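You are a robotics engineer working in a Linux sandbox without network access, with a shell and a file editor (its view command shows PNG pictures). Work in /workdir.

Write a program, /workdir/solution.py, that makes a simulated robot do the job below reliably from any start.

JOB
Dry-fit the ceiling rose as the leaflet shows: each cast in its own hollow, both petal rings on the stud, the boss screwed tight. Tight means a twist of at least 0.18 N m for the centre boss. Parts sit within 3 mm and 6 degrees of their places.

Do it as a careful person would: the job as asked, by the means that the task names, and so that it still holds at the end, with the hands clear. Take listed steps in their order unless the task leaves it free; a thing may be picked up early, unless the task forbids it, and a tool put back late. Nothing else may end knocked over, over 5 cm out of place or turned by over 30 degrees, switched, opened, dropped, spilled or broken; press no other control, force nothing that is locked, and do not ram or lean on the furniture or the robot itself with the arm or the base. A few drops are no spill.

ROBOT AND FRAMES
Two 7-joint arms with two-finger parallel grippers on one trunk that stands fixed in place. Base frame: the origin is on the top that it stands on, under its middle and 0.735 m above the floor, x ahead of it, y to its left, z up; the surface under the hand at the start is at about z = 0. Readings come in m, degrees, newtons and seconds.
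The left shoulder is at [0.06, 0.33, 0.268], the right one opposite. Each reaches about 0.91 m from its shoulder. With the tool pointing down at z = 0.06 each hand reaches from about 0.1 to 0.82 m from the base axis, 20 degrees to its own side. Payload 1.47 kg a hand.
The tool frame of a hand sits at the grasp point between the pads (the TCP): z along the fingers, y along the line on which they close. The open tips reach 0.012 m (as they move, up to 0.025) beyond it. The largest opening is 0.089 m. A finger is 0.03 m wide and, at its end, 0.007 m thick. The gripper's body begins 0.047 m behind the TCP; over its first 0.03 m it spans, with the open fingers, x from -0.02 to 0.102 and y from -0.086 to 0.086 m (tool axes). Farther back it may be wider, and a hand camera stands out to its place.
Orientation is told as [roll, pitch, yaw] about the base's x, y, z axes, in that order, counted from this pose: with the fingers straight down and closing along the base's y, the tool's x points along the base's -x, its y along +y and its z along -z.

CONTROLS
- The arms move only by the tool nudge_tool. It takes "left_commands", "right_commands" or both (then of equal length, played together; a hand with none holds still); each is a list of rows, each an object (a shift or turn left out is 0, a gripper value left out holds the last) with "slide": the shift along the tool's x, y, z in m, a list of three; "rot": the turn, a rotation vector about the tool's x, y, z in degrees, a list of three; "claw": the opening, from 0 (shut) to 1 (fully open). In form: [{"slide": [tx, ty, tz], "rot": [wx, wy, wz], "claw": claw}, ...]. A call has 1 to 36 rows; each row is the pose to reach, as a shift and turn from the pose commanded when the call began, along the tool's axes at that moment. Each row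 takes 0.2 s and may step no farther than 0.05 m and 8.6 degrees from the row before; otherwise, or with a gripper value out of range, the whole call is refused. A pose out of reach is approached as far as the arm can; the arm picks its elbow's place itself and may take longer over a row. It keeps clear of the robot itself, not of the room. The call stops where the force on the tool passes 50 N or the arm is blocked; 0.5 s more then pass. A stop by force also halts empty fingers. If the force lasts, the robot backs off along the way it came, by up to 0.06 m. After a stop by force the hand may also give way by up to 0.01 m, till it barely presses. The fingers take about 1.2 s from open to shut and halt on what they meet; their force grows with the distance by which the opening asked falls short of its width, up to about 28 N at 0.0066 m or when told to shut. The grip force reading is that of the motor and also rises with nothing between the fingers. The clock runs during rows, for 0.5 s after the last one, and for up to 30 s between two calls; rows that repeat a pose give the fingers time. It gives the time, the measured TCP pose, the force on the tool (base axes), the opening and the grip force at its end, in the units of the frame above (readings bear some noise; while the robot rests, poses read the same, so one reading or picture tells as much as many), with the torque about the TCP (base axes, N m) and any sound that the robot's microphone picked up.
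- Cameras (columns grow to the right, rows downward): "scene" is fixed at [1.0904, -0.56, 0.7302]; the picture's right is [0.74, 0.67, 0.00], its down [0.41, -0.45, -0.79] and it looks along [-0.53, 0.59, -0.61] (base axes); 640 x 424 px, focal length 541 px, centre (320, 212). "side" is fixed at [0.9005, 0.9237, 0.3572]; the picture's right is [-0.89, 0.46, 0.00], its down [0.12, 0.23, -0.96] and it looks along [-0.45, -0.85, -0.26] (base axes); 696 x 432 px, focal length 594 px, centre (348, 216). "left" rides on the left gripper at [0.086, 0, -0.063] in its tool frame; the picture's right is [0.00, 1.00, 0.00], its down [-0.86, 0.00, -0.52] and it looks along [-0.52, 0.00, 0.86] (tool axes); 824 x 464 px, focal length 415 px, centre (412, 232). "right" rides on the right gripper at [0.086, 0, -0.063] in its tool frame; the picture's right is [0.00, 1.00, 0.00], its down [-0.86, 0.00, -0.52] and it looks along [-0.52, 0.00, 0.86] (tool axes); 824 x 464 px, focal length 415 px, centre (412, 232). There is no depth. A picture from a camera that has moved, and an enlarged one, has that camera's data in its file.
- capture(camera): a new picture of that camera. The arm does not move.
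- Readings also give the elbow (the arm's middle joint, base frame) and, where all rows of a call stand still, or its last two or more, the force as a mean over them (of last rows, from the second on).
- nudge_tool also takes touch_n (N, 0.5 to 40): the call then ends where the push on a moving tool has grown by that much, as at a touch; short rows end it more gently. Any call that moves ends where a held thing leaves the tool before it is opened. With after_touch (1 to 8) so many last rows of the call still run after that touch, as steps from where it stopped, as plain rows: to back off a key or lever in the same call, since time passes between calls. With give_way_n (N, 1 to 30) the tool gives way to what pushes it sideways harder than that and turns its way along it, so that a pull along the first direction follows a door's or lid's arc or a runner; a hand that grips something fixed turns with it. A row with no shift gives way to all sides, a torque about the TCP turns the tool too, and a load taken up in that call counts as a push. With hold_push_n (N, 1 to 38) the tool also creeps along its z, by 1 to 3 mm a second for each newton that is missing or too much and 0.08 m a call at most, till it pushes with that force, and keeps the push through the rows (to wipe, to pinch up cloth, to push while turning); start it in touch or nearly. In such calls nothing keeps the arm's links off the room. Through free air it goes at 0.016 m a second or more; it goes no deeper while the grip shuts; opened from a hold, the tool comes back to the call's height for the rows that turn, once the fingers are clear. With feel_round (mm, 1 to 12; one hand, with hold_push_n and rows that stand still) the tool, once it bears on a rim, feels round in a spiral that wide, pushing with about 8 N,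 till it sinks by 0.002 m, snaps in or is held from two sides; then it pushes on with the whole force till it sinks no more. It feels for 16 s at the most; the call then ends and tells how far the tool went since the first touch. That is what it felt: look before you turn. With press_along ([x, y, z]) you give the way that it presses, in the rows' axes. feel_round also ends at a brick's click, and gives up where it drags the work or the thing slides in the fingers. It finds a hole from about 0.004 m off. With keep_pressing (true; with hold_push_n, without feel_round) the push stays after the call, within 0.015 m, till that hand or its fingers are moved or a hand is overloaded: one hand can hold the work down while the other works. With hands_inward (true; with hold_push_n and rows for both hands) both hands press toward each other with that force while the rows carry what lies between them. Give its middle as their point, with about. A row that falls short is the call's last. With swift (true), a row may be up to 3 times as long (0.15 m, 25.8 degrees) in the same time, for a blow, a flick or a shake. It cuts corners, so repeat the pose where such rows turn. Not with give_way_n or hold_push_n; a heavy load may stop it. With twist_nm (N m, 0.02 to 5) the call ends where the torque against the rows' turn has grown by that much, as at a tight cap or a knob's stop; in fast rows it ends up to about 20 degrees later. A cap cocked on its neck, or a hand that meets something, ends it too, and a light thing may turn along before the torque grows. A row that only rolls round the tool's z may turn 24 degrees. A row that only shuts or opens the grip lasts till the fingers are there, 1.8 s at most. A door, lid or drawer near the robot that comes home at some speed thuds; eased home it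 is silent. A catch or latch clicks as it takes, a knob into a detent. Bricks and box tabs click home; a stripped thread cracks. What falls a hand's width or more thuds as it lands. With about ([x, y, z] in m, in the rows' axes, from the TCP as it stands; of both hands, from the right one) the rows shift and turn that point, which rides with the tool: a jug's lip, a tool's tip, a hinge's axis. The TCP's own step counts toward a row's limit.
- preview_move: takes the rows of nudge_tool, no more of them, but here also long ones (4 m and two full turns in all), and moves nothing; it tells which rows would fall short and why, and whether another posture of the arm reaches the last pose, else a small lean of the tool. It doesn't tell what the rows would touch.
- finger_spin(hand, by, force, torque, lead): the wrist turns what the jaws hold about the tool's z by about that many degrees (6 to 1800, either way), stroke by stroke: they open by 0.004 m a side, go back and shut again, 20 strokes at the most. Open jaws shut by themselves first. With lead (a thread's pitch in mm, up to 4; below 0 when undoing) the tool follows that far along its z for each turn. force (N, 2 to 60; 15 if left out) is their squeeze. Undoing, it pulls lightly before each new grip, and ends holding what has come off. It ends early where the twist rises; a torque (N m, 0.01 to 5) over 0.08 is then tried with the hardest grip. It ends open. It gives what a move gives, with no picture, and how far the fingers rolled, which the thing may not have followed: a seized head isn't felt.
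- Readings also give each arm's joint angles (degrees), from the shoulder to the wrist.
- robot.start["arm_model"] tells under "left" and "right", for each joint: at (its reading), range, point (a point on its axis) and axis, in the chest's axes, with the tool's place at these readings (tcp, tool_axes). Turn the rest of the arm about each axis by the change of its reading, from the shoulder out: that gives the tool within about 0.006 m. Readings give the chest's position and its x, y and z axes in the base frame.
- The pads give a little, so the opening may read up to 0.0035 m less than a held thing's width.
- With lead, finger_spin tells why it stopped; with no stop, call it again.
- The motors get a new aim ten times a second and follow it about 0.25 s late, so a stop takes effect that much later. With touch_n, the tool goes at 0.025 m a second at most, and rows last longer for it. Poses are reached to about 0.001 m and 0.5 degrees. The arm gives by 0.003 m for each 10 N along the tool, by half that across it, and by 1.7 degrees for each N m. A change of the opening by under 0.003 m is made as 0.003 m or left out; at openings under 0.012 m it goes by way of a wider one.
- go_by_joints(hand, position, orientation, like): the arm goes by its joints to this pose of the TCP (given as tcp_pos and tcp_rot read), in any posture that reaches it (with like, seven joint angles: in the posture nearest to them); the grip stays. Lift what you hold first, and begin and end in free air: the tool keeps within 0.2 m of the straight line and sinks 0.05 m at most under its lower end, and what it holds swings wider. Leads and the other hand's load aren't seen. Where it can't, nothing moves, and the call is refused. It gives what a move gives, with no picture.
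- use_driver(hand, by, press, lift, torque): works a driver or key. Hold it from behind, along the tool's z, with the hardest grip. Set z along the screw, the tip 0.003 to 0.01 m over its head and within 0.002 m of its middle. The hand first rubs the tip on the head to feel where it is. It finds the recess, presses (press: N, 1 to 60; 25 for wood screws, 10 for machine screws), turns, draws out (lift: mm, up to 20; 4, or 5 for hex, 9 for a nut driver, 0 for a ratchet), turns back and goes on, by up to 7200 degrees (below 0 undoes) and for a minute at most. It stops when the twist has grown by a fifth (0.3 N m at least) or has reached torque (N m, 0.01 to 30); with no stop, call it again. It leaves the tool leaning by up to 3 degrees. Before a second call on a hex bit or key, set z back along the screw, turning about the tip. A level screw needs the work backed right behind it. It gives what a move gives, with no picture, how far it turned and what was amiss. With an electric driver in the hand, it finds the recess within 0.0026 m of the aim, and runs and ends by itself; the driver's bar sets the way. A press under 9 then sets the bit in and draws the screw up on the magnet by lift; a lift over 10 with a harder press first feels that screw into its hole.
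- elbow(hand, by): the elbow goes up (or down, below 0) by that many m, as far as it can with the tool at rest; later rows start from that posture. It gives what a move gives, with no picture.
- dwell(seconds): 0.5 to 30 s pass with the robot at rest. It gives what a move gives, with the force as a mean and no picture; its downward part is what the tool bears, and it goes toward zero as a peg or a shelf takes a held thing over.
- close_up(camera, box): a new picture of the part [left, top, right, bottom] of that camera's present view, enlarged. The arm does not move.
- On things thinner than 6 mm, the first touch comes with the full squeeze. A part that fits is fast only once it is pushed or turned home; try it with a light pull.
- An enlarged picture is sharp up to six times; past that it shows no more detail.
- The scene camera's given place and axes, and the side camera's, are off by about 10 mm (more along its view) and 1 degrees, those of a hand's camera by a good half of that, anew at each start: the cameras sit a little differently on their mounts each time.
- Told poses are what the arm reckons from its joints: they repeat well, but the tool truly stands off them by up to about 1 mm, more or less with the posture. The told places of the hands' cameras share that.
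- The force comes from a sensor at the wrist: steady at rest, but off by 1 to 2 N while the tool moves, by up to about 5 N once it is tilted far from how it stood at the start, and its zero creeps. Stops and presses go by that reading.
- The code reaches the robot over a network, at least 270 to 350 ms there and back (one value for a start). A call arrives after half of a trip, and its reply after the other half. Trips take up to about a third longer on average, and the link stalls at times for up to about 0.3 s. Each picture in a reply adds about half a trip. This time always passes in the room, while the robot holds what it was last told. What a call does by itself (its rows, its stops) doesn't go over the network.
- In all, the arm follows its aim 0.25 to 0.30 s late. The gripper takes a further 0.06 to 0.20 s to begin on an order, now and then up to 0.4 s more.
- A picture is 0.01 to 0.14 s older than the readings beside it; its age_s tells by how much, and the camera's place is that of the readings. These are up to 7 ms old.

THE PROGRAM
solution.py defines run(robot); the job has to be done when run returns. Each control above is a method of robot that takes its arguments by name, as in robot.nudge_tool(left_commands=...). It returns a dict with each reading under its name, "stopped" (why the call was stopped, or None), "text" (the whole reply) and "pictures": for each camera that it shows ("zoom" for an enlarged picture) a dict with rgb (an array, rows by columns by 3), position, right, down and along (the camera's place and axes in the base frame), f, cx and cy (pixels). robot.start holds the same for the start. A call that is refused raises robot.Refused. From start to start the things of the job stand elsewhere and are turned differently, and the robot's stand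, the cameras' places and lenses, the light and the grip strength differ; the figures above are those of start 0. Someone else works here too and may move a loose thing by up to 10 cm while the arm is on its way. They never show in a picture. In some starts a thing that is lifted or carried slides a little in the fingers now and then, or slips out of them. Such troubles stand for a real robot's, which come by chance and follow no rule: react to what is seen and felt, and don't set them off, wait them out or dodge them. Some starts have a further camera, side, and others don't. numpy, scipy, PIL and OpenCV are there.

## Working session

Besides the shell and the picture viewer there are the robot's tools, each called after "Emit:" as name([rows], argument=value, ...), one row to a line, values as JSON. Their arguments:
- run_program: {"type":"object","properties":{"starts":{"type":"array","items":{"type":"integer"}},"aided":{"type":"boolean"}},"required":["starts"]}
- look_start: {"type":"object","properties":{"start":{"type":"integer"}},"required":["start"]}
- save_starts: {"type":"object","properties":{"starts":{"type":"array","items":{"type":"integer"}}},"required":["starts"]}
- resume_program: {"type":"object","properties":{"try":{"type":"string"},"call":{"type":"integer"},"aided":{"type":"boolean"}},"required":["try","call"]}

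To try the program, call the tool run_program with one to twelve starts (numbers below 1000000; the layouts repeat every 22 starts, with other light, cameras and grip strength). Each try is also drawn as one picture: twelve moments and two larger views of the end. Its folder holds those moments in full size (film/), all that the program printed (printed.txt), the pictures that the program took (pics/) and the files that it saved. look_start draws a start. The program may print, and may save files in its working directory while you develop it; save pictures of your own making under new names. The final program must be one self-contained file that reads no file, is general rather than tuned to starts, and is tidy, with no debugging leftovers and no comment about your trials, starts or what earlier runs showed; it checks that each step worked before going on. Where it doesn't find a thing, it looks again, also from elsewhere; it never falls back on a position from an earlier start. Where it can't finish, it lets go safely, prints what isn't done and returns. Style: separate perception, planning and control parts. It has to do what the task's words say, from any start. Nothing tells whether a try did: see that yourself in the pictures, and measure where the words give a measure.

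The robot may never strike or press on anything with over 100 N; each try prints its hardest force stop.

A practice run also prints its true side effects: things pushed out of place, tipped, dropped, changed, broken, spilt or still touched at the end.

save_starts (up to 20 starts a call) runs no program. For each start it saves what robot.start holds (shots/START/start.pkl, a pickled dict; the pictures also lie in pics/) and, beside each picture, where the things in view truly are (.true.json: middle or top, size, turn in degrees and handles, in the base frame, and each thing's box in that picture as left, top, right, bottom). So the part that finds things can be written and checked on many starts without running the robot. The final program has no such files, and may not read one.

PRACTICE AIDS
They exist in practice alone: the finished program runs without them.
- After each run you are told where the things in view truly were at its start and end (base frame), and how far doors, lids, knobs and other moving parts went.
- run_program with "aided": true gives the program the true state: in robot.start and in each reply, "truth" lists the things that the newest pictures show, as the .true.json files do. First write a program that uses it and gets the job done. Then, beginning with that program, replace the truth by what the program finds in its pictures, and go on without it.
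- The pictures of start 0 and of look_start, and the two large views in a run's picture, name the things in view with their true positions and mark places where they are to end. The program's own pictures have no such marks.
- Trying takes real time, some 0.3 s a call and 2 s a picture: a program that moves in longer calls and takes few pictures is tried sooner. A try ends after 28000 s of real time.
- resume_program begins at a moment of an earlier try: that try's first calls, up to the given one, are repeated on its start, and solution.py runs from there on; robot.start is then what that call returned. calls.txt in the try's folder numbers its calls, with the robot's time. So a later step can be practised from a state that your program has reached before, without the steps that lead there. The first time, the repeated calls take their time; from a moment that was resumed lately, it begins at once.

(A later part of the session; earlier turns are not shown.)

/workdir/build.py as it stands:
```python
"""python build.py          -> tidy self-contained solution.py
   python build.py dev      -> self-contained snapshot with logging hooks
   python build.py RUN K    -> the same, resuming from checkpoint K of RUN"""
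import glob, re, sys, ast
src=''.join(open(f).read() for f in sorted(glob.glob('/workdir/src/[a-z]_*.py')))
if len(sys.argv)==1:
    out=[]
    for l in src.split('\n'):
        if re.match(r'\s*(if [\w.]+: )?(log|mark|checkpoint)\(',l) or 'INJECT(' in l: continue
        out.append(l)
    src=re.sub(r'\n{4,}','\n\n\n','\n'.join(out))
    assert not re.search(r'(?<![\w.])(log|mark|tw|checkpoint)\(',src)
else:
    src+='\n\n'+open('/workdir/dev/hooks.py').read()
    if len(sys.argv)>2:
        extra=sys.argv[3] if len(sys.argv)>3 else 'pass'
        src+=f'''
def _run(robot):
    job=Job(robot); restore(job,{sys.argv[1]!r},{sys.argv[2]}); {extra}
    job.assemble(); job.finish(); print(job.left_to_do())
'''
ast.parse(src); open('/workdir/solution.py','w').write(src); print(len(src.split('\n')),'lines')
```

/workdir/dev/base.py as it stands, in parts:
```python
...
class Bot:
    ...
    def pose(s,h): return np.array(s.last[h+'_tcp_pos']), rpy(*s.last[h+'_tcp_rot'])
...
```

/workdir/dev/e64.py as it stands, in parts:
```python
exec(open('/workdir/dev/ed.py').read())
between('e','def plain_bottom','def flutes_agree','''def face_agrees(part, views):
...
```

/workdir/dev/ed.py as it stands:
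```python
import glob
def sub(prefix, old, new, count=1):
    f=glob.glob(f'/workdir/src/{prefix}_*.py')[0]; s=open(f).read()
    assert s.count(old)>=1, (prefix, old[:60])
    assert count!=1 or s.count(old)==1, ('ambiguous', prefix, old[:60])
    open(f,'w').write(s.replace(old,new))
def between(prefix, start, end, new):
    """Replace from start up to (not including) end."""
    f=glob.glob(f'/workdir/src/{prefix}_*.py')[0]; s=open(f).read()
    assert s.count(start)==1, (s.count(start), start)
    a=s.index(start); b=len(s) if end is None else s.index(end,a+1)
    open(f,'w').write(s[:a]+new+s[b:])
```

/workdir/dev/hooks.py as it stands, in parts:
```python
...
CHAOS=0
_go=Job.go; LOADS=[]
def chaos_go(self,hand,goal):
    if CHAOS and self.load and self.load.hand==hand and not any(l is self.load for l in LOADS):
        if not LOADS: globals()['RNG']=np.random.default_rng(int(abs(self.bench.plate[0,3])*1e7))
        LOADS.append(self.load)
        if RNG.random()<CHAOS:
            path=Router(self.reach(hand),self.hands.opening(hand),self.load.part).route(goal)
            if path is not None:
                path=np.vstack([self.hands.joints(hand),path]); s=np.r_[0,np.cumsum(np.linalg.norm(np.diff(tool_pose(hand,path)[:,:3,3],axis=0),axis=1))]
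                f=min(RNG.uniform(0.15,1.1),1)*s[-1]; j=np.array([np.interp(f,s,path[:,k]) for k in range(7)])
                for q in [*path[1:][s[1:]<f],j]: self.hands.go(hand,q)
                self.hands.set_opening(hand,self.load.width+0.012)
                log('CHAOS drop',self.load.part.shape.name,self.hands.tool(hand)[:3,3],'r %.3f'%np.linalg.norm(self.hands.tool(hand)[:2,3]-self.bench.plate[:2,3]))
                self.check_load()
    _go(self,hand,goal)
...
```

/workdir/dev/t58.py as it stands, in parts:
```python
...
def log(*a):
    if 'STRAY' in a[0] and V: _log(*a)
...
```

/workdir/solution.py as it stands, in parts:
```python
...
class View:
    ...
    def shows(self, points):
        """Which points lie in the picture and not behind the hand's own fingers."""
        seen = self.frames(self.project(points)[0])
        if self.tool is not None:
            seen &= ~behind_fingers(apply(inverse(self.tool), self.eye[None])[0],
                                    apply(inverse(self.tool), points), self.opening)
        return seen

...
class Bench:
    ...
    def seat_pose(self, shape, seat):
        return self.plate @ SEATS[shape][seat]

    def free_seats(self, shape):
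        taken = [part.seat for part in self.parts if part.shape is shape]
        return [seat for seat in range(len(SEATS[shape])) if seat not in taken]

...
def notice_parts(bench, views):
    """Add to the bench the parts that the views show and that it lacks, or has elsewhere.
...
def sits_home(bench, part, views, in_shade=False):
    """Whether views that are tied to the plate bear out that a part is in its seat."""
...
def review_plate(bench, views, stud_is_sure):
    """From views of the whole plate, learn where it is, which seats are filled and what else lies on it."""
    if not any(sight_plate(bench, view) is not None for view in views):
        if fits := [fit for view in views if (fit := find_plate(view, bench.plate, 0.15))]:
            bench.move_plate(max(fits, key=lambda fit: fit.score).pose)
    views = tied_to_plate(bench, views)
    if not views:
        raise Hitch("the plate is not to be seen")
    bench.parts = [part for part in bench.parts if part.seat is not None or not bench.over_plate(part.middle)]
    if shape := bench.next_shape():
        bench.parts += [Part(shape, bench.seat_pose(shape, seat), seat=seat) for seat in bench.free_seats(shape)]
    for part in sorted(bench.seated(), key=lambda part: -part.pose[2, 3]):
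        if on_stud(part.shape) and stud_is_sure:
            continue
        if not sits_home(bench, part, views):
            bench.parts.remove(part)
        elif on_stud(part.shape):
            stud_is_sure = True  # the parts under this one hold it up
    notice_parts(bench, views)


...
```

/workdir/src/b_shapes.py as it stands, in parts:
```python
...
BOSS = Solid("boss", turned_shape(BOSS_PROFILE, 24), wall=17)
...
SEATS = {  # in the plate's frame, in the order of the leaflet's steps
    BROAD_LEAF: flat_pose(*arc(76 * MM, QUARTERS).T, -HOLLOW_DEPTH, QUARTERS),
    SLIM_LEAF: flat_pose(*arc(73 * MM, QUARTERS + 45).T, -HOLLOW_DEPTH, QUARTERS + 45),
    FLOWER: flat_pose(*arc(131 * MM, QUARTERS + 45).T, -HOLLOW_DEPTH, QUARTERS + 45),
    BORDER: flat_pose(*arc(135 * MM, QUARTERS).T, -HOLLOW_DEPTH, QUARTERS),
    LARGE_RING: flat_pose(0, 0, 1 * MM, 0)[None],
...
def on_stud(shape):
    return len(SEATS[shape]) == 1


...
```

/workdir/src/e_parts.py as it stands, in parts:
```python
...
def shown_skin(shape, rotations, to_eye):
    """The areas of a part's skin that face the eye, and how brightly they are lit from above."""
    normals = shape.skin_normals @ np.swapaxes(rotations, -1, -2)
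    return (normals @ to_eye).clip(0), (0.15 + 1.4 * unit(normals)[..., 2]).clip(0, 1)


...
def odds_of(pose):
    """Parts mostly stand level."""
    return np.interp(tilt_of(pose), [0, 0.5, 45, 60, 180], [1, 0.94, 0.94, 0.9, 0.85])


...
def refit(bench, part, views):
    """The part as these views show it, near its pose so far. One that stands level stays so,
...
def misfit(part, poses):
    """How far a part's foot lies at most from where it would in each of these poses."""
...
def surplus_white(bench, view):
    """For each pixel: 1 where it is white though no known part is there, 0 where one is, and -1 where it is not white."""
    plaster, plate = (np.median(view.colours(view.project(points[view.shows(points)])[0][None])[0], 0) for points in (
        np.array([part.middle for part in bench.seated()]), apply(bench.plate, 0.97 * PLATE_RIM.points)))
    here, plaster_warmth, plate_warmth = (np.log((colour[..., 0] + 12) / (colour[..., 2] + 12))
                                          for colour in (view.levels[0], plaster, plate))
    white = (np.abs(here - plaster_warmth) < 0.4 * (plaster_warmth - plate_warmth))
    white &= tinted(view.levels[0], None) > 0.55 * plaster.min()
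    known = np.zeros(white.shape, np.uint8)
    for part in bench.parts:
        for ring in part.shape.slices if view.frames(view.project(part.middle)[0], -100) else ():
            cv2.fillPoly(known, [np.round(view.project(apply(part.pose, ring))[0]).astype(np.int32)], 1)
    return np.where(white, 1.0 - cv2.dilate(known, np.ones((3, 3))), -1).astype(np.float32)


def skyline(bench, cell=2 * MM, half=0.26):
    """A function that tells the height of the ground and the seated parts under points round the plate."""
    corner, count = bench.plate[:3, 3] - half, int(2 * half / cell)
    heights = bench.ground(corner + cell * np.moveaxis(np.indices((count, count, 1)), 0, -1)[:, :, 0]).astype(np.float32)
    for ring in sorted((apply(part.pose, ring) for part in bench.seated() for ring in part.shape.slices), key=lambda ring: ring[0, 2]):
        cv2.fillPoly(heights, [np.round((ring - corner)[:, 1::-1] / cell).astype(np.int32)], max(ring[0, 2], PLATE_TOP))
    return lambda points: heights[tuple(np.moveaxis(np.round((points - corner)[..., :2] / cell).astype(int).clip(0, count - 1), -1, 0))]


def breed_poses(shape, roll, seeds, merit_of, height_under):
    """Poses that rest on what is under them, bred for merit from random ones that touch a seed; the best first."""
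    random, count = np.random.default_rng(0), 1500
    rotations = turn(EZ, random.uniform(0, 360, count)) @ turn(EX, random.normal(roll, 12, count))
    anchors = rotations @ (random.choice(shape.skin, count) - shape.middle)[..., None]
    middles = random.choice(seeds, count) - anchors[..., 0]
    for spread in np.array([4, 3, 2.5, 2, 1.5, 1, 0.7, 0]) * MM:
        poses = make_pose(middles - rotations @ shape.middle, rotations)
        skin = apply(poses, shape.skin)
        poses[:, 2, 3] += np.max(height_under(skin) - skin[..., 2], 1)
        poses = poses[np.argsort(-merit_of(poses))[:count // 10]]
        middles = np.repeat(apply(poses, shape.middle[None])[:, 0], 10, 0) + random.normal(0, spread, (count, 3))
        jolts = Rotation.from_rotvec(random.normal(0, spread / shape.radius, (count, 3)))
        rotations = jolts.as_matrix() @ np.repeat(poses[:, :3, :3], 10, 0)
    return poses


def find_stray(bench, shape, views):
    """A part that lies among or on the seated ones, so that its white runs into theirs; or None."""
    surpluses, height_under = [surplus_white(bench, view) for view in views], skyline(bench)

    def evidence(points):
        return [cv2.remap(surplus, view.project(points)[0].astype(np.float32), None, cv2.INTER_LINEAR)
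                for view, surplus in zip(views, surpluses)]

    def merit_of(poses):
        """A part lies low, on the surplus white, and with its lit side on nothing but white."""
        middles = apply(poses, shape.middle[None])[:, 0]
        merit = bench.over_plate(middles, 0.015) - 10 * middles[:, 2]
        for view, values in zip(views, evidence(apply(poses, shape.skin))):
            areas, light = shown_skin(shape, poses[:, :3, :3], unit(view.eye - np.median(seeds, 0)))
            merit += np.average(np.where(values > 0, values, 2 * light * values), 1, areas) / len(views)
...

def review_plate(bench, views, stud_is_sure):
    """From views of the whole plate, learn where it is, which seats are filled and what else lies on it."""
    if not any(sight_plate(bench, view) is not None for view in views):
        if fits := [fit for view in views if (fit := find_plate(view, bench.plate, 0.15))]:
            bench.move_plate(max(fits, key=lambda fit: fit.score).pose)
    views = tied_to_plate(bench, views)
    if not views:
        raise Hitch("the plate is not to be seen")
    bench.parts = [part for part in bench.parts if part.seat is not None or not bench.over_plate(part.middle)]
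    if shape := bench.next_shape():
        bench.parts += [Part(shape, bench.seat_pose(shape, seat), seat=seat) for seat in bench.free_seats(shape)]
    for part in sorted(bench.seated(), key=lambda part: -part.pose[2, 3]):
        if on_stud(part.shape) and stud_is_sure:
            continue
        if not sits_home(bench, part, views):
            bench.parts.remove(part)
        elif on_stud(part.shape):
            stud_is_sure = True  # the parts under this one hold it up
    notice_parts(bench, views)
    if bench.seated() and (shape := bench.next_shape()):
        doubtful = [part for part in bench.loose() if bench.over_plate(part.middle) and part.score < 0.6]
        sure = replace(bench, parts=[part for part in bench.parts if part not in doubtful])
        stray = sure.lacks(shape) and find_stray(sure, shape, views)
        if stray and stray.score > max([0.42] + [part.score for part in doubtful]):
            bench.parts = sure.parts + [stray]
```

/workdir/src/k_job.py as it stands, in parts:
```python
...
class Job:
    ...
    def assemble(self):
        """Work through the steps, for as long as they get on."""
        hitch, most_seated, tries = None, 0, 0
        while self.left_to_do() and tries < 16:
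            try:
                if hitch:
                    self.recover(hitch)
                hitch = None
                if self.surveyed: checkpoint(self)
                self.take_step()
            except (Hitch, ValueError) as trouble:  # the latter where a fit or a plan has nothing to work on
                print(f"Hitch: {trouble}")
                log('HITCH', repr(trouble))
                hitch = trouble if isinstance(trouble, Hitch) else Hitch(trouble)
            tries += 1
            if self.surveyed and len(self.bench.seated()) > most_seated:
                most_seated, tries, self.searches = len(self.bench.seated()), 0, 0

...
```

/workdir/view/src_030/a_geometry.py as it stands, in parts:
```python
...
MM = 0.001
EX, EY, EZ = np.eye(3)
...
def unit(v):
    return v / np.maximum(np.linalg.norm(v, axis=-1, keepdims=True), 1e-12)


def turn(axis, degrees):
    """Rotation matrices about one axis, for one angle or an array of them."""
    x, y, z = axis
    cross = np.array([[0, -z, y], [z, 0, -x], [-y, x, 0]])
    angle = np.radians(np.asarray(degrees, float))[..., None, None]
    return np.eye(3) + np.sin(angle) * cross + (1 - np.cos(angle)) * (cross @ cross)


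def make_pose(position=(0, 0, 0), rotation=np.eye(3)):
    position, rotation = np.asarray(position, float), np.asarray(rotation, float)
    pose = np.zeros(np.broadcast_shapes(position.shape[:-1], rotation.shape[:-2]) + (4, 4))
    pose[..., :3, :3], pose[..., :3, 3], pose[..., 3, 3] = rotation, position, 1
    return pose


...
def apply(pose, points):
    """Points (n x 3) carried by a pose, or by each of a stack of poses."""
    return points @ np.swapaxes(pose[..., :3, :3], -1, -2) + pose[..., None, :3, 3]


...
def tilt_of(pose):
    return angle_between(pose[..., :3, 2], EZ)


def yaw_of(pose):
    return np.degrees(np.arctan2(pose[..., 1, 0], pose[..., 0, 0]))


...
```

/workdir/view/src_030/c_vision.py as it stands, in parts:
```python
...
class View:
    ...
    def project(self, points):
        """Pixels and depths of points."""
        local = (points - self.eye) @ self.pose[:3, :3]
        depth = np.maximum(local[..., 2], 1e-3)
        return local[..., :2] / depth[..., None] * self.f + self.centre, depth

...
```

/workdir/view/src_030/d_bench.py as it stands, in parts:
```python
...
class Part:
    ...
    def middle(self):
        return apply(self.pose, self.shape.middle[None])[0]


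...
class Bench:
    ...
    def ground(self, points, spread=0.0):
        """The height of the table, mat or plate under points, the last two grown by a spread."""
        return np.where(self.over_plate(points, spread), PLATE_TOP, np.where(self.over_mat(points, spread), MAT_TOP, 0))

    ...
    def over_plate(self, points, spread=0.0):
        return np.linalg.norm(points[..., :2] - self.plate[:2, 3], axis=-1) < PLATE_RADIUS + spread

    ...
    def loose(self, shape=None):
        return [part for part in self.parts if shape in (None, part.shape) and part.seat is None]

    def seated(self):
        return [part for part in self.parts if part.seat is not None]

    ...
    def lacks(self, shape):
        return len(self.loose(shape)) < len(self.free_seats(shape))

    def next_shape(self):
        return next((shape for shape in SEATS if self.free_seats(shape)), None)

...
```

```bash
cd /workdir; cat > dev/e65.py <<'E'
exec(open('/workdir/dev/ed.py').read())
between('e','def skyline','def review_plate','''def skyline(bench, cell=2 * MM, half=0.26):
    """A function that tells the height of the ground, with its hollows and the seated parts, under points round the plate."""
    corner, count = bench.plate[:3, 3] - half, int(2 * half / cell)
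    heights = bench.ground(corner + cell * np.stack(np.mgrid[:count, :count, :1], -1)[:, :, 0]).astype(np.float32)
    rings = [apply(bench.plate @ seat, shape.slices[0]) for shape in SEATS for seat in SEATS[shape] if not on_stud(shape)]
    rings += [apply(part.pose, ring) for part in bench.seated() for ring in part.shape.slices]
    for ring in sorted(rings, key=lambda ring: ring[0, 2]):
        cv2.fillPoly(heights, [np.round((ring - corner)[:, 1::-1] / cell).astype(np.int32)], ring[0, 2])

    def height_under(points):
        cells = np.round((points - corner) / cell).astype(int).clip(0, count - 1)
        return heights[cells[..., 0], cells[..., 1]]

    return height_under


def breed_poses(shape, roll, seeds, merit_of, height_under):
    """Poses that are rolled about so far and rest on what is under them, the best first.
    They are bred for merit, and for lying low, from random ones that touch a seed."""
    random, count = np.random.default_rng(0), 1500
    rotations = turn(EZ, random.uniform(0, 360, count)) @ turn(EX, random.normal(roll, 12, count))
    anchors = rotations @ (random.choice(shape.skin, count) - shape.middle)[..., None]
    middles = random.choice(seeds, count) - anchors[..., 0]
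    for spread in np.array([4, 3, 2.5, 2, 1.5, 1, 0.7, 0]) * MM:
        poses = make_pose(middles - rotations @ shape.middle, rotations)
        skin = apply(poses, shape.skin)
        poses[:, 2, 3] += np.max(height_under(skin) - skin[..., 2], 1)
        middles = apply(poses, shape.middle[None])[:, 0]
        merit = merit_of(poses) - 10 * middles[:, 2] - (np.abs(tilt_of(poses) - abs(roll)) > 35)
        best = np.argsort(-merit)[:count // 10]
        middles = np.repeat(middles[best], 10, 0) + random.normal(0, spread, (count, 3))
        jolts = Rotation.from_rotvec(random.normal(0, spread / shape.radius, (count, 3)))
        rotations = jolts.as_matrix() @ np.repeat(rotations[best], 10, 0)
    return poses[best]


def find_stray(bench, shape, views):
    """A part that lies on the plate, maybe among or on the seated ones so that its white runs into theirs; or None."""
    surpluses, height_under = [surplus_white(bench, view) for view in views], skyline(bench)

    def evidence(points):
        return [cv2.remap(surplus, view.project(points)[0].astype(np.float32), None, cv2.INTER_LINEAR)
                for view, surplus in zip(views, surpluses)]

    def merit_of(poses):
        """The share of the part that shows on surplus white, less twice the lit share that shows on no white."""
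        shares = []
        for view, values in zip(views, evidence(apply(poses, shape.skin))):
            areas, light = shown_skin(shape, poses[:, :3, :3], unit(view.eye - np.median(seeds, 0)))
            shares.append(np.average(np.where(values > 0, values, 2 * light * values), 1, areas))
        return np.where(bench.over_plate(poses[:, :3, 3], 0.02), np.mean(shares, 0), -2)

    seeds = apply(bench.plate, np.random.default_rng(0).uniform((-0.17, -0.17, 0), (0.17, 0.17, 0.03), (100, 1000, 3)))
    seeds = seeds[(np.min(evidence(seeds), 0) > -0.5) & (np.max(evidence(seeds), 0) > 0.5) & bench.over_plate(seeds, 0.015)]
    log('STRAY seeds', len(seeds))
    found = []
    for roll in () if len(seeds) < 10 else [0, 90] if shape is BOSS else [0, 30, -30, 90, -90, 170]:
        guesses = breed_poses(shape, roll, seeds, merit_of, height_under)
        rival = guesses[misfit(Part(shape, guesses[0]), guesses) > 5 * MM][:1]
        found += [refit(bench, Part(shape, guess), views) for guess in (guesses[0], *rival)]
        log('STRAY guess', Part(shape, guesses[0]).middle, '%.0f %.2f' % (tilt_of(guesses[0]), merit_of(guesses[:1])[0]), found[-1].middle, 'tilt %.0f yaw %.0f sc %.2f merit %.2f' % (tilt_of(found[-1].pose), yaw_of(found[-1].pose), found[-1].score, merit_of(found[-1].pose[None])[0]))
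    found = [part for part in found if part.score > 0.42 and merit_of(part.pose[None])[0] > 0.08]
    return max(found, key=lambda part: part.score * odds_of(part.pose), default=None)


''')
between('e','    if bench.seated() and (shape := bench.next_shape()):',None,'''    if bench.seated() and (shape := bench.next_shape()):
        on_plate = [part for part in bench.loose() if bench.over_plate(part.middle)]
        rest = replace(bench, parts=[part for part in bench.parts if part not in on_plate])
        stray = rest.lacks(shape) and find_stray(rest, shape, views)
        if stray:
            rivals = [part for part in on_plate if np.linalg.norm(part.middle - stray.middle) < 0.025]
            if all(part.score < stray.score * odds_of(stray.pose) for part in rivals):
                bench.parts = [part for part in bench.parts if part not in rivals] + [stray]
''')
E
python dev/e65.py; python dev/t58.py '030*' | cut -c5- | awk 'NR%2==1 || /461|667|105|144|440/'; python dev/t58.py '030_start23' v | grep -B3 ' 667 ' | cut -c1-150
```

```text
start23 138 broad leaf true ([0.589, 0.054, 0.037], 0, -148.0) had [0.67] found ([0.59, 0.054, 0.036], 1, -148, 0.78) 5s
start23 276 slim leaf true ([0.432, -0.129, 0.037], 0, -133.0) had [0.76] found ([0.433, -0.129, 0.036], 0, -133, 0.82) 4s
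start23 375 slim leaf true ([0.519, -0.191, 0.034], 26, -166.0) had [0.65] found ([0.521, -0.191, 0.035], 25, -167, 0.83) 4s
start23 461 flower true ([0.578, -0.149, 0.034], 154, 170.0) had [0.83] found ([0.578, -0.149, 0.033], 155, -170, 0.92) 3s
start23 667 boss true [] had [] found ([0.512, -0.026, 0.044], 101, 93, 0.72) 6s
start25 114 broad leaf true ([0.518, -0.037, 0.043], 16, -109.0) had [0.76] found ([0.517, -0.038, 0.043], 14, -109, 0.86) 4s
start25 144 slim leaf true [] had [] found None 3s
start26 105 broad leaf true [] had [] found None 4s
start29 106 broad leaf true ([0.502, -0.121, 0.037], 9, -142.0) had [0.73] found ([0.502, -0.122, 0.037], 8, -142, 0.87) 4s
start29 122 broad leaf true ([0.493, -0.144, 0.036], 9, -79.0) had [0.79] found ([0.493, -0.144, 0.036], 9, -79, 0.87) 4s
start29 138 broad leaf true ([0.493, -0.146, 0.036], 8, -79.0) had [0.77] found ([0.493, -0.146, 0.036], 7, -79, 0.87) 4s
start29 226 slim leaf true ([0.559, 0.008, 0.037], 0, 39.0) had [0.8] found ([0.559, 0.007, 0.037], 3, 39, 0.92) 4s
start29 440 beaded border true ([0.615, -0.06, 0.031], 180, -1.0) had [0.84] found ([0.616, -0.061, 0.031], 175, -1, 0.86) 9s
start32 130 broad leaf true ([0.434, -0.028, 0.037], 0, 179.0) had [0.71] found ([0.435, -0.028, 0.038], 6, 180, 0.79) 4s
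   STRAY seeds 381
   STRAY guess [ 0.5118 -0.0277  0.0506] 20 0.50 [ 0.5119 -0.0263  0.0445] tilt 101 yaw 92 sc 0.71 merit 0.42
   STRAY guess [ 0.5066 -0.0265  0.0437] 77 0.45 [ 0.5118 -0.0261  0.0442] tilt 101 yaw 93 sc 0.71 merit 0.41
030_start23 667 boss true [] had [] found ([0.512, -0.026, 0.044], 101, 93, 0.72) 6s
```

```bash
cd /workdir; cat dev/t43.py; timeout 560 python dev/t43.py '029*' 2>&1 | cut -c1-200
```

```text
exec(open('/workdir/dev/lib.py').read())
import re
from multiprocessing import Pool
def job(run):
    d=load(run); L=open(glob.glob(f'/workdir/runs/{run}/log.txt')[0]).read(); L=L[:L.index('SURVEY' if 'SURVEY' in L else 'CHECK')]
    ids=[int(x) for x in re.findall(r'view (\d+) (?:left|right)',L)]; views=[getview(d,k) for k in ids]
    s=int(run.split('start')[1])%22; B=d['B']; B.parts=[]; t0=time.time()
    g=unexplained(B,[sp for sp in notice_parts(B,views) if not B.over_plate(sp.place)]); out=[f'== {run} {time.time()-t0:.0f}s parts {len(B.parts)} trusted {len(B.trusted())}']
    out+=[r for r in compare(B.parts,truth(s)) if '->' not in r or not r.split('-> ')[1].startswith(r[:4])]
    if len(B.trusted())<19: out+=['  glimpses '+' '.join(f"({sp.place[0]:.2f},{sp.place[1]:.2f})" for sp in g[:3])]
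    return ' '.join(out)
runs=sorted(p.split('/')[-1] for a in sys.argv[1:] for p in glob.glob(f'/workdir/runs/{a}'))
with Pool(2) as p:
    for r in p.imap(job,runs): print(r,flush=True)
== 029_start11 47s parts 19 trusted 19 boss [0.157 0.059 0.024] t0 sc 0.64 | large [ 0.29  -0.099  0.016] t0 sc 0.65 | small [ 0.23  -0.04   0.016] t0 sc 0.60
== 029_start14 15s parts 19 trusted 19 boss [0.676 0.35  0.024] t0 sc 0.76 | large [0.385 0.175 0.016] t0 sc 0.82 | small [0.408 0.268 0.016] t0 sc 0.82
== 029_start19 24s parts 19 trusted 19 boss [0.522 0.37  0.024] t0 sc 0.74 | large [0.384 0.177 0.016] t0 sc 0.65 | small [0.384 0.261 0.016] t0 sc 0.66
== 029_start20 25s parts 19 trusted 19 boss [ 0.219 -0.189  0.013] t80 sc 0.64 | large [ 0.289 -0.099  0.016] t0 sc 0.69 | small [ 0.216 -0.002  0.016] t0 sc 0.68
== 029_start21 18s parts 20 trusted 19 boss [0.367 0.314 0.024] t0 sc 0.74 | broad [0.145 0.215 0.038] t86 sc 0.46 | large [0.385 0.176 0.016] t0 sc 0.73 | small [0.385 0.261 0.016] t0 sc 0.73
== 029_start6 18s parts 21 trusted 19 boss [ 0.242 -0.136  0.024] t0 sc 0.69 | broad [ 0.01  -0.044  0.038] t94 sc 0.44 | broad [0.01  0.044 0.037] t91 sc 0.51 | large [ 0.291 -0.1    0.016] t0 sc 0.7
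```

```bash
cd /workdir; cat > dev/e66.py <<'E'
exec(open('/workdir/dev/ed.py').read())
sub('e','view.project(points[view.shows(points)])[0][None])[0], 0) for points in (','view.project(points)[0][None])[0], 0) for points in (')
between('e','''    if shape := bench.next_shape():
        bench.parts += [Part(shape, bench.seat_pose''',None,'''    stray = None
    if shape := bench.next_shape():
        guesses = [Part(shape, bench.seat_pose(shape, seat), seat=seat) for seat in bench.free_seats(shape)]
        bench.parts += [part for part in guesses if sits_home(bench, part, views)]
        if bench.lacks(shape) and bench.seated() and (stray := find_stray(bench, shape, views)):
            bench.parts.append(stray)
    for part in sorted(bench.seated(), key=lambda part: -part.pose[2, 3]):
        covered = stray and np.linalg.norm(stray.middle - part.middle) < stray.shape.radius + 0.015
        if covered or (on_stud(part.shape) and stud_is_sure):
            continue
        if not sits_home(bench, part, views):
            bench.parts.remove(part)
        elif on_stud(part.shape):
            stud_is_sure = True  # the parts under this one hold it up
    notice_parts(bench, views)
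''')
sub('k','except (Hitch, ValueError) as trouble:  # the latter where a fit or a plan has nothing to work on','except (Hitch, ValueError, cv2.error) as trouble:  # the last two where a fit has nothing to work on')
E
python dev/e66.py; sed -i "s/f=min(RNG.uniform(0.15,1.1),1)\*s\[-1\]/f=min(RNG.uniform(0.06,0.24),s[-1])/" dev/hooks.py
cat >> dev/hooks.py <<'E'
E
sed -i "s/        if RNG.random()<CHAOS:/        if RNG.random()<CHAOS and not LASTDROP[0]:\n            LASTDROP[0]=1/; s/^_go=Job.go; LOADS=\[\]/_go=Job.go; LOADS=[]; LASTDROP=[0]\n_pis=Job.put_in_seat\ndef pis(self,drop): _pis(self,drop); LASTDROP[0]=0\nJob.put_in_seat=pis/" dev/hooks.py; tail -22 dev/hooks.py | head -12; python build.py dev; sed -i 's/^CHAOS=0/CHAOS=0.3/' solution.py
```

```text
CHAOS=0
_go=Job.go; LOADS=[]; LASTDROP=[0]
_pis=Job.put_in_seat
def pis(self,drop): _pis(self,drop); LASTDROP[0]=0
Job.put_in_seat=pis
def chaos_go(self,hand,goal):
    if CHAOS and self.load and self.load.hand==hand and not any(l is self.load for l in LOADS):
        if not LOADS: globals()['RNG']=np.random.default_rng(int(abs(self.bench.plate[0,3])*1e7))
        LOADS.append(self.load)
        if RNG.random()<CHAOS and not LASTDROP[0]:
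            LASTDROP[0]=1
2525 lines
```

Emit:
run_program(starts=[22,24,27,28,30,33,34,35], aided=true)

```text
start 22: the program ran to its end; ended at 2026 s after 952 calls; force stops 0; side effects: none; picture: runs/031_start22/film.png
truly, at the start (base frame, m): broad leaf cast middle [0.6, 0.265, 0.019], turned -177.0 degrees; slim leaf cast middle [0.6, 0.402, 0.019], turned 177.0 degrees; flower cast middle [0.687, -0.178, 0.016], turned 166.0 degrees; beaded border cast middle [0.615, -0.235, 0.019], turned -178.0 degrees; broad leaf cast middle [0.6, 0.34, 0.019], turned 176.0 degrees; slim leaf cast middle [0.301, 0.421, 0.01], turned 97.0 degrees; flower cast middle [0.426, -0.334, 0.019], turned -94.0 degrees; beaded border cast middle [0.547, -0.235, 0.019], turned 179.0 degrees; broad leaf cast middle [0.49, 0.265, 0.019], turned 178.0 degrees; slim leaf cast middle [0.5, 0.402, 0.019], turned -176.0 degrees; flower cast middle [0.352, -0.322, 0.019], turned 99.0 degrees; beaded border cast middle [0.489, -0.33, 0.019], turned 175.0 degrees; broad leaf cast middle [0.49, 0.34, 0.019], turned -175.0 degrees; slim leaf cast middle [0.666, 0.266, 0.019], turned -102.0 degrees; flower cast middle [0.43, -0.394, 0.019], turned -76.0 degrees; beaded border cast middle [0.386, -0.166, 0.019], turned -101.0 degrees
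truly, at the end (base frame, m): broad leaf cast middle [0.566, 0.039, 0.031], turned 0.0 degrees; slim leaf cast middle [0.541, 0.092, 0.031], turned 45.0 degrees; flower cast middle [0.583, 0.132, 0.031], turned 167.0 degrees; beaded border cast middle [0.615, -0.235, 0.019], turned -178.0 degrees; broad leaf cast middle [0.491, -0.036, 0.031], turned -90.0 degrees; slim leaf cast middle [0.439, -0.011, 0.031], turned -135.0 degrees; flower cast middle [0.397, -0.052, 0.031], turned -136.0 degrees; beaded border cast middle [0.547, -0.235, 0.019], turned 179.0 degrees; broad leaf cast middle [0.49, 0.117, 0.031], turned 90.0 degrees; slim leaf cast middle [0.439, 0.092, 0.031], turned 135.0 degrees; flower cast middle [0.439, -0.176, 0.038], turned 67.0 degrees; beaded border cast middle [0.489, -0.33, 0.019], turned 175.0 degrees; broad leaf cast middle [0.415, 0.04, 0.031], turned 180.0 degrees; slim leaf cast middle [0.542, -0.011, 0.031], turned -46.0 degrees; flower cast middle [0.584, -0.053, 0.031], turned 14.0 degrees; beaded border cast middle [0.386, -0.166, 0.019], turned -100.0 degrees
Hitch: the slim leaf slipped out of the fingers
Hitch: the flower slipped out of the fingers
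Not done: 1 x flower not in place; 4 x beaded border not in place; 1 x large petal ring not in place; 1 x small petal ring not in place; 1 x boss not in place; the boss is not tight

start 24: the program ran to its end; ended at 949 s after 432 calls; force stops 0; side effects: none; picture: runs/031_start24/film.png
truly, at the start (base frame, m): broad leaf cast middle [0.6, 0.165, 0.019], turned -177.0 degrees; slim leaf cast middle [0.6, 0.302, 0.019], turned 177.0 degrees; flower cast middle [0.482, -0.403, 0.019], turned 37.0 degrees; beaded border cast middle [0.633, -0.307, 0.019], turned 175.0 degrees; broad leaf cast middle [0.598, 0.251, 0.019], turned 177.0 degrees; slim leaf cast middle [0.674, 0.347, 0.019], turned -72.0 degrees; flower cast middle [0.334, -0.41, 0.019], turned 176.0 degrees; beaded border cast middle [0.547, -0.335, 0.019], turned 179.0 degrees; broad leaf cast middle [0.485, 0.151, 0.019], turned 55.0 degrees; slim leaf cast middle [0.5, 0.302, 0.019], turned -176.0 degrees; flower cast middle [0.482, -0.483, 0.019], turned -103.0 degrees; beaded border cast middle [0.337, -0.479, 0.019], turned -91.0 degrees; broad leaf cast middle [0.49, 0.24, 0.019], turned -175.0 degrees; slim leaf cast middle [0.41, 0.343, 0.019], turned -34.0 degrees; flower cast middle [0.34, -0.276, 0.019], turned 67.0 degrees; beaded border cast middle [0.411, -0.335, 0.019], turned 178.0 degrees
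truly, at the end (base frame, m): broad leaf cast middle [0.491, 0.017, 0.031], turned 90.0 degrees; slim leaf cast middle [0.439, -0.008, 0.031], turned 135.0 degrees; flower cast middle [0.398, 0.033, 0.031], turned 75.0 degrees; beaded border cast middle [0.49, 0.065, 0.031], turned 89.0 degrees; broad leaf cast middle [0.413, -0.06, 0.031], turned 180.0 degrees; slim leaf cast middle [0.542, -0.111, 0.031], turned -45.0 degrees; flower cast middle [0.398, -0.152, 0.031], turned 165.0 degrees; beaded border cast middle [0.615, -0.061, 0.031], turned 0.0 degrees; broad leaf cast middle [0.566, -0.06, 0.031], turned 0.0 degrees; slim leaf cast middle [0.542, -0.008, 0.031], turned 44.0 degrees; flower cast middle [0.583, -0.153, 0.031], turned -44.0 degrees; beaded border cast middle [0.365, -0.059, 0.031], turned -180.0 degrees; broad leaf cast middle [0.49, -0.135, 0.031], turned -90.0 degrees; slim leaf cast middle [0.438, -0.112, 0.031], turned -135.0 degrees; flower cast middle [0.583, 0.032, 0.031], turned 166.0 degrees; beaded border cast middle [0.489, -0.184, 0.031], turned -90.0 degrees
Hitch: the broad leaf slipped out of the fingers
Hitch: the flower slipped out of the fingers
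Hitch: the beaded border slipped out of the fingers
Hitch: the boss slipped out of the fingers
Done: the rose is fitted and the boss is tight.

start 27: the program ran to its end; ended at 1370 s after 618 calls; force stops 0; side effects: none; picture: runs/031_start27/film.png
truly, at the start (base frame, m): broad leaf cast middle [0.6, 0.165, 0.019], turned -177.0 degrees; slim leaf cast middle [0.571, 0.302, 0.019], turned -15.0 degrees; flower cast middle [0.338, -0.419, 0.019], turned 76.0 degrees; beaded border cast middle [0.626, -0.391, 0.019], turned 8.0 degrees; broad leaf cast middle [0.6, 0.24, 0.019], turned 176.0 degrees; slim leaf cast middle [0.578, 0.365, 0.019], turned 54.0 degrees; flower cast middle [0.559, -0.509, 0.019], turned 8.0 degrees; beaded border cast middle [0.547, -0.335, 0.019], turned 179.0 degrees; broad leaf cast middle [0.49, 0.165, 0.019], turned 178.0 degrees; slim leaf cast middle [0.5, 0.302, 0.019], turned -176.0 degrees; flower cast middle [0.425, -0.263, 0.019], turned -141.0 degrees; beaded border cast middle [0.479, -0.335, 0.019], turned -179.0 degrees; broad leaf cast middle [0.49, 0.24, 0.019], turned -175.0 degrees; slim leaf cast middle [0.673, 0.328, 0.019], turned -70.0 degrees; flower cast middle [0.329, -0.517, 0.016], turned 12.0 degrees; beaded border cast middle [0.344, -0.336, 0.019], turned -102.0 degrees
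truly, at the end (base frame, m): broad leaf cast middle [0.491, -0.136, 0.031], turned -90.0 degrees; slim leaf cast middle [0.542, -0.008, 0.031], turned 45.0 degrees; flower cast middle [0.398, -0.152, 0.031], turned 44.0 degrees; beaded border cast middle [0.49, 0.066, 0.031], turned 90.0 degrees; broad leaf cast middle [0.414, -0.06, 0.031], turned -180.0 degrees; slim leaf cast middle [0.542, -0.111, 0.031], turned -46.0 degrees; flower cast middle [0.584, 0.034, 0.031], turned 165.0 degrees; beaded border cast middle [0.365, -0.059, 0.031], turned -180.0 degrees; broad leaf cast middle [0.567, -0.06, 0.031], turned -1.0 degrees; slim leaf cast middle [0.439, -0.008, 0.031], turned 134.0 degrees; flower cast middle [0.583, -0.152, 0.031], turned -106.0 degrees; beaded border cast middle [0.616, -0.06, 0.031], turned 0.0 degrees; broad leaf cast middle [0.491, 0.017, 0.031], turned 90.0 degrees; slim leaf cast middle [0.439, -0.111, 0.031], turned -135.0 degrees; flower cast middle [0.398, 0.032, 0.031], turned -169.0 degrees; beaded border cast middle [0.491, -0.185, 0.031], turned -89.0 degrees
Hitch: the broad leaf slipped out of the fingers
Hitch: the broad leaf slipped out of the fingers
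Hitch: the broad leaf slipped out of the fingers
Hitch: the slim leaf slipped out of the fingers
Hitch: the flower slipped out of the fingers
Done: the rose is fitted and the boss is tight.

start 28: the program ran to its end; ended at 1379 s after 568 calls; force stops 0; side effects: none; picture: runs/031_start28/film.png
truly, at the start (base frame, m): broad leaf cast middle [0.449, 0.046, 0.019], turned -132.0 degrees; slim leaf cast middle [0.352, 0.143, 0.019], turned -138.0 degrees; flower cast middle [0.919, -0.318, 0.019], turned 127.0 degrees; beaded border cast middle [0.813, -0.297, 0.019], turned -133.0 degrees; broad leaf cast middle [0.396, 0.099, 0.019], turned -139.0 degrees; slim leaf cast middle [0.339, 0.238, 0.019], turned 138.0 degrees; flower cast middle [0.569, -0.458, 0.019], turned 44.0 degrees; beaded border cast middle [0.765, -0.345, 0.019], turned -136.0 degrees; broad leaf cast middle [0.363, -0.049, 0.019], turned 165.0 degrees; slim leaf cast middle [0.281, 0.072, 0.019], turned -131.0 degrees; flower cast middle [0.651, -0.349, 0.019], turned 81.0 degrees; beaded border cast middle [0.925, -0.417, 0.019], turned 136.0 degrees; broad leaf cast middle [0.318, 0.021, 0.019], turned -130.0 degrees; slim leaf cast middle [0.116, -0.039, 0.01], turned 126.0 degrees; flower cast middle [0.786, -0.557, 0.019], turned -74.0 degrees; beaded border cast middle [0.648, -0.542, 0.019], turned 32.0 degrees
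truly, at the end (base frame, m): broad leaf cast middle [0.477, -0.137, 0.031], turned 135.0 degrees; slim leaf cast middle [0.531, -0.265, 0.031], turned -90.0 degrees; flower cast middle [0.919, -0.318, 0.019], turned 128.0 degrees; beaded border cast middle [0.813, -0.297, 0.019], turned -133.0 degrees; broad leaf cast middle [0.585, -0.245, 0.031], turned -45.0 degrees; slim leaf cast middle [0.531, -0.118, 0.031], turned 90.0 degrees; flower cast middle [0.569, -0.458, 0.019], turned 44.0 degrees; beaded border cast middle [0.765, -0.345, 0.019], turned -136.0 degrees; broad leaf cast middle [0.477, -0.245, 0.031], turned -136.0 degrees; slim leaf cast middle [0.457, -0.191, 0.031], turned -180.0 degrees; flower cast middle [0.651, -0.349, 0.019], turned 81.0 degrees; beaded border cast middle [0.925, -0.417, 0.019], turned 136.0 degrees; broad leaf cast middle [0.584, -0.137, 0.031], turned 45.0 degrees; slim leaf cast middle [0.116, -0.039, 0.01], turned 126.0 degrees; flower cast middle [0.786, -0.557, 0.019], turned -74.0 degrees; beaded border cast middle [0.648, -0.542, 0.019], turned 32.0 degrees
Hitch: the broad leaf slipped out of the fingers
Hitch: the broad leaf slipped out of the fingers
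Hitch: the slim leaf slipped out of the fingers
Not done: 1 x slim leaf not in place; 4 x flower not in place; 4 x beaded border not in place; 1 x large petal ring not in place; 1 x small petal ring not in place; 1 x boss not in place; the boss is not tight

start 30: the program ran to its end; ended at 902 s after 404 calls; force stops 0; side effects: none; picture: runs/031_start30/film.png
truly, at the start (base frame, m): broad leaf cast middle [0.6, 0.215, 0.019], turned -177.0 degrees; slim leaf cast middle [0.6, 0.352, 0.019], turned 177.0 degrees; flower cast middle [0.557, -0.21, 0.019], turned -110.0 degrees; beaded border cast middle [0.628, -0.403, 0.019], turned 162.0 degrees; broad leaf cast middle [0.6, 0.29, 0.019], turned 176.0 degrees; slim leaf cast middle [0.3, 0.333, 0.01], turned 76.0 degrees; flower cast middle [0.477, -0.433, 0.019], turned -125.0 degrees; beaded border cast middle [0.331, -0.362, 0.019], turned -14.0 degrees; broad leaf cast middle [0.49, 0.215, 0.019], turned 178.0 degrees; slim leaf cast middle [0.5, 0.352, 0.019], turned -176.0 degrees; flower cast middle [0.535, -0.267, 0.019], turned -67.0 degrees; beaded border cast middle [0.479, -0.285, 0.019], turned -179.0 degrees; broad leaf cast middle [0.49, 0.29, 0.019], turned -175.0 degrees; slim leaf cast middle [0.35, 0.449, 0.017], turned 99.0 degrees; flower cast middle [0.543, -0.351, 0.019], turned -40.0 degrees; beaded border cast middle [0.411, -0.285, 0.019], turned 178.0 degrees
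truly, at the end (base frame, m): broad leaf cast middle [0.566, -0.009, 0.031], turned 0.0 degrees; slim leaf cast middle [0.542, 0.043, 0.031], turned 45.0 degrees; flower cast middle [0.397, -0.102, 0.031], turned -133.0 degrees; beaded border cast middle [0.49, 0.116, 0.031], turned 90.0 degrees; broad leaf cast middle [0.415, -0.01, 0.031], turned -180.0 degrees; slim leaf cast middle [0.541, -0.061, 0.031], turned -46.0 degrees; flower cast middle [0.582, -0.101, 0.031], turned -105.0 degrees; beaded border cast middle [0.615, -0.009, 0.031], turned 0.0 degrees; broad leaf cast middle [0.49, -0.086, 0.031], turned -90.0 degrees; slim leaf cast middle [0.438, 0.042, 0.031], turned 135.0 degrees; flower cast middle [0.583, 0.084, 0.031], turned -75.0 degrees; beaded border cast middle [0.365, -0.01, 0.031], turned 180.0 degrees; broad leaf cast middle [0.49, 0.066, 0.031], turned 90.0 degrees; slim leaf cast middle [0.439, -0.061, 0.031], turned -135.0 degrees; flower cast middle [0.398, 0.082, 0.031], turned 77.0 degrees; beaded border cast middle [0.49, -0.134, 0.031], turned -89.0 degrees
Hitch: the flower slipped out of the fingers
Done: the rose is fitted and the boss is tight.

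start 33: the program ran to its end; ended at 1438 s after 642 calls; force stops 0; side effects: none; picture: runs/031_start33/film.png
truly, at the start (base frame, m): broad leaf cast middle [0.444, 0.021, 0.019], turned -37.0 degrees; slim leaf cast middle [0.352, 0.143, 0.019], turned -138.0 degrees; flower cast middle [0.925, -0.325, 0.019], turned 170.0 degrees; beaded border cast middle [0.813, -0.268, 0.019], turned -166.0 degrees; broad leaf cast middle [0.404, 0.105, 0.019], turned -143.0 degrees; slim leaf cast middle [0.278, 0.243, 0.011], turned -114.0 degrees; flower cast middle [0.884, -0.409, 0.019], turned -105.0 degrees; beaded border cast middle [0.765, -0.345, 0.019], turned -136.0 degrees; broad leaf cast middle [0.371, -0.032, 0.019], turned -137.0 degrees; slim leaf cast middle [0.281, 0.072, 0.019], turned -131.0 degrees; flower cast middle [0.869, -0.473, 0.019], turned 52.0 degrees; beaded border cast middle [0.717, -0.393, 0.019], turned -134.0 degrees; broad leaf cast middle [0.318, 0.021, 0.019], turned -130.0 degrees; slim leaf cast middle [0.494, 0.109, 0.019], turned 138.0 degrees; flower cast middle [0.641, -0.449, 0.019], turned -44.0 degrees; beaded border cast middle [0.647, -0.559, 0.016], turned -132.0 degrees
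truly, at the end (base frame, m): broad leaf cast middle [0.585, -0.245, 0.031], turned -45.0 degrees; slim leaf cast middle [0.457, -0.19, 0.031], turned -180.0 degrees; flower cast middle [0.531, -0.06, 0.031], turned 90.0 degrees; beaded border cast middle [0.441, -0.102, 0.031], turned 135.0 degrees; broad leaf cast middle [0.584, -0.136, 0.031], turned 45.0 degrees; slim leaf cast middle [0.531, -0.263, 0.031], turned -90.0 degrees; flower cast middle [0.399, -0.191, 0.031], turned -120.0 degrees; beaded border cast middle [0.442, -0.279, 0.031], turned -135.0 degrees; broad leaf cast middle [0.477, -0.136, 0.031], turned 135.0 degrees; slim leaf cast middle [0.531, -0.117, 0.031], turned 90.0 degrees; flower cast middle [0.531, -0.321, 0.031], turned -30.0 degrees; beaded border cast middle [0.619, -0.102, 0.031], turned 45.0 degrees; broad leaf cast middle [0.477, -0.244, 0.031], turned -135.0 degrees; slim leaf cast middle [0.604, -0.191, 0.031], turned 0.0 degrees; flower cast middle [0.662, -0.191, 0.031], turned -58.0 degrees; beaded border cast middle [0.62, -0.279, 0.031], turned -44.0 degrees
Hitch: the slim leaf slipped out of the fingers
Hitch: the slim leaf slipped out of the fingers
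Hitch: the flower slipped out of the fingers
Hitch: the flower slipped out of the fingers
Hitch: the beaded border slipped out of the fingers
Hitch: the beaded border would not go home
Hitch: the beaded border slipped out of the fingers
Hitch: the small petal ring slipped out of the fingers
Done: the rose is fitted and the boss is tight.

start 34: the program ran to its end; ended at 2547 s after 1048 calls; force stops 0; side effects: none; picture: runs/031_start34/film.png
truly, at the start (base frame, m): broad leaf cast middle [0.6, 0.165, 0.019], turned -177.0 degrees; slim leaf cast middle [0.6, 0.302, 0.019], turned 177.0 degrees; flower cast middle [0.602, -0.474, 0.019], turned 158.0 degrees; beaded border cast middle [0.615, -0.334, 0.019], turned -178.0 degrees; broad leaf cast middle [0.6, 0.24, 0.019], turned 176.0 degrees; slim leaf cast middle [0.577, 0.383, 0.019], turned -108.0 degrees; flower cast middle [0.437, -0.443, 0.019], turned -173.0 degrees; beaded border cast middle [0.547, -0.335, 0.019], turned 179.0 degrees; broad leaf cast middle [0.49, 0.165, 0.019], turned 178.0 degrees; slim leaf cast middle [0.5, 0.302, 0.019], turned -176.0 degrees; flower cast middle [0.343, -0.272, 0.019], turned 24.0 degrees; beaded border cast middle [0.479, -0.335, 0.019], turned -179.0 degrees; broad leaf cast middle [0.49, 0.24, 0.019], turned -175.0 degrees; slim leaf cast middle [0.297, 0.295, 0.01], turned -62.0 degrees; flower cast middle [0.322, -0.491, 0.019], turned 147.0 degrees; beaded border cast middle [0.327, -0.394, 0.019], turned -107.0 degrees
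truly, at the end (base frame, m): broad leaf cast middle [0.489, 0.014, 0.031], turned 89.0 degrees; slim leaf cast middle [0.438, -0.009, 0.031], turned 134.0 degrees; flower cast middle [0.396, -0.153, 0.031], turned 105.0 degrees; beaded border cast middle [0.487, -0.187, 0.031], turned -91.0 degrees; broad leaf cast middle [0.412, -0.061, 0.031], turned 179.0 degrees; slim leaf cast middle [0.539, -0.114, 0.031], turned -45.0 degrees; flower cast middle [0.582, 0.03, 0.031], turned -134.0 degrees; beaded border cast middle [0.502, -0.329, 0.019], turned -8.0 degrees; broad leaf cast middle [0.488, -0.137, 0.031], turned -89.0 degrees; slim leaf cast middle [0.541, -0.011, 0.031], turned 44.0 degrees; flower cast middle [0.397, 0.032, 0.031], turned 12.0 degrees; beaded border cast middle [0.364, -0.061, 0.031], turned 180.0 degrees; broad leaf cast middle [0.565, -0.062, 0.031], turned -1.0 degrees; slim leaf cast middle [0.437, -0.113, 0.031], turned -136.0 degrees; flower cast middle [0.581, -0.155, 0.031], turned -45.0 degrees; beaded border cast middle [0.339, -0.175, 0.019], turned 35.0 degrees
Hitch: the broad leaf slipped out of the fingers
Hitch: the beaded border slipped out of the fingers
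Hitch: the broad leaf slipped out of the fingers
Hitch: the beaded border slipped out of the fingers
Hitch: the beaded border slipped out of the fingers
Hitch: the beaded border slipped out of the fingers
Hitch: the beaded border would not go home
Hitch: the beaded border slipped out of the fingers
Not done: 2 x beaded border not in place; 1 x large petal ring not in place; 1 x small petal ring not in place; 1 x boss not in place; the boss is not tight

start 35: the program ran to its end; ended at 996 s after 456 calls; force stops 0; side effects: none; picture: runs/031_start35/film.png
truly, at the start (base frame, m): broad leaf cast middle [0.6, 0.165, 0.019], turned -177.0 degrees; slim leaf cast middle [0.576, 0.301, 0.019], turned -33.0 degrees; flower cast middle [0.594, -0.497, 0.019], turned 107.0 degrees; beaded border cast middle [0.612, -0.386, 0.019], turned -12.0 degrees; broad leaf cast middle [0.6, 0.24, 0.019], turned 176.0 degrees; slim leaf cast middle [0.671, 0.37, 0.019], turned -99.0 degrees; flower cast middle [0.488, -0.494, 0.019], turned 129.0 degrees; beaded border cast middle [0.547, -0.335, 0.019], turned 179.0 degrees; broad leaf cast middle [0.49, 0.165, 0.019], turned 178.0 degrees; slim leaf cast middle [0.5, 0.302, 0.019], turned -176.0 degrees; flower cast middle [0.333, -0.471, 0.019], turned 125.0 degrees; beaded border cast middle [0.489, -0.36, 0.019], turned -175.0 degrees; broad leaf cast middle [0.49, 0.24, 0.019], turned -175.0 degrees; slim leaf cast middle [0.422, 0.363, 0.019], turned -59.0 degrees; flower cast middle [0.409, -0.485, 0.019], turned 13.0 degrees; beaded border cast middle [0.354, -0.377, 0.019], turned -114.0 degrees
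truly, at the end (base frame, m): broad leaf cast middle [0.491, -0.136, 0.031], turned -90.0 degrees; slim leaf cast middle [0.542, -0.008, 0.031], turned 44.0 degrees; flower cast middle [0.584, -0.152, 0.031], turned 135.0 degrees; beaded border cast middle [0.616, -0.061, 0.031], turned 0.0 degrees; broad leaf cast middle [0.49, 0.017, 0.031], turned 89.0 degrees; slim leaf cast middle [0.542, -0.111, 0.031], turned -46.0 degrees; flower cast middle [0.583, 0.032, 0.031], turned -135.0 degrees; beaded border cast middle [0.491, 0.066, 0.031], turned 89.0 degrees; broad leaf cast middle [0.414, -0.059, 0.031], turned 180.0 degrees; slim leaf cast middle [0.438, -0.008, 0.031], turned 135.0 degrees; flower cast middle [0.398, -0.152, 0.031], turned 104.0 degrees; beaded border cast middle [0.365, -0.06, 0.031], turned 180.0 degrees; broad leaf cast middle [0.567, -0.06, 0.031], turned 0.0 degrees; slim leaf cast middle [0.438, -0.112, 0.031], turned -135.0 degrees; flower cast middle [0.398, 0.033, 0.031], turned 15.0 degrees; beaded border cast middle [0.49, -0.185, 0.031], turned -89.0 degrees
Hitch: the broad leaf slipped out of the fingers
Hitch: the flower slipped out of the fingers
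Done: the rose is fitted and the boss is tight.
```

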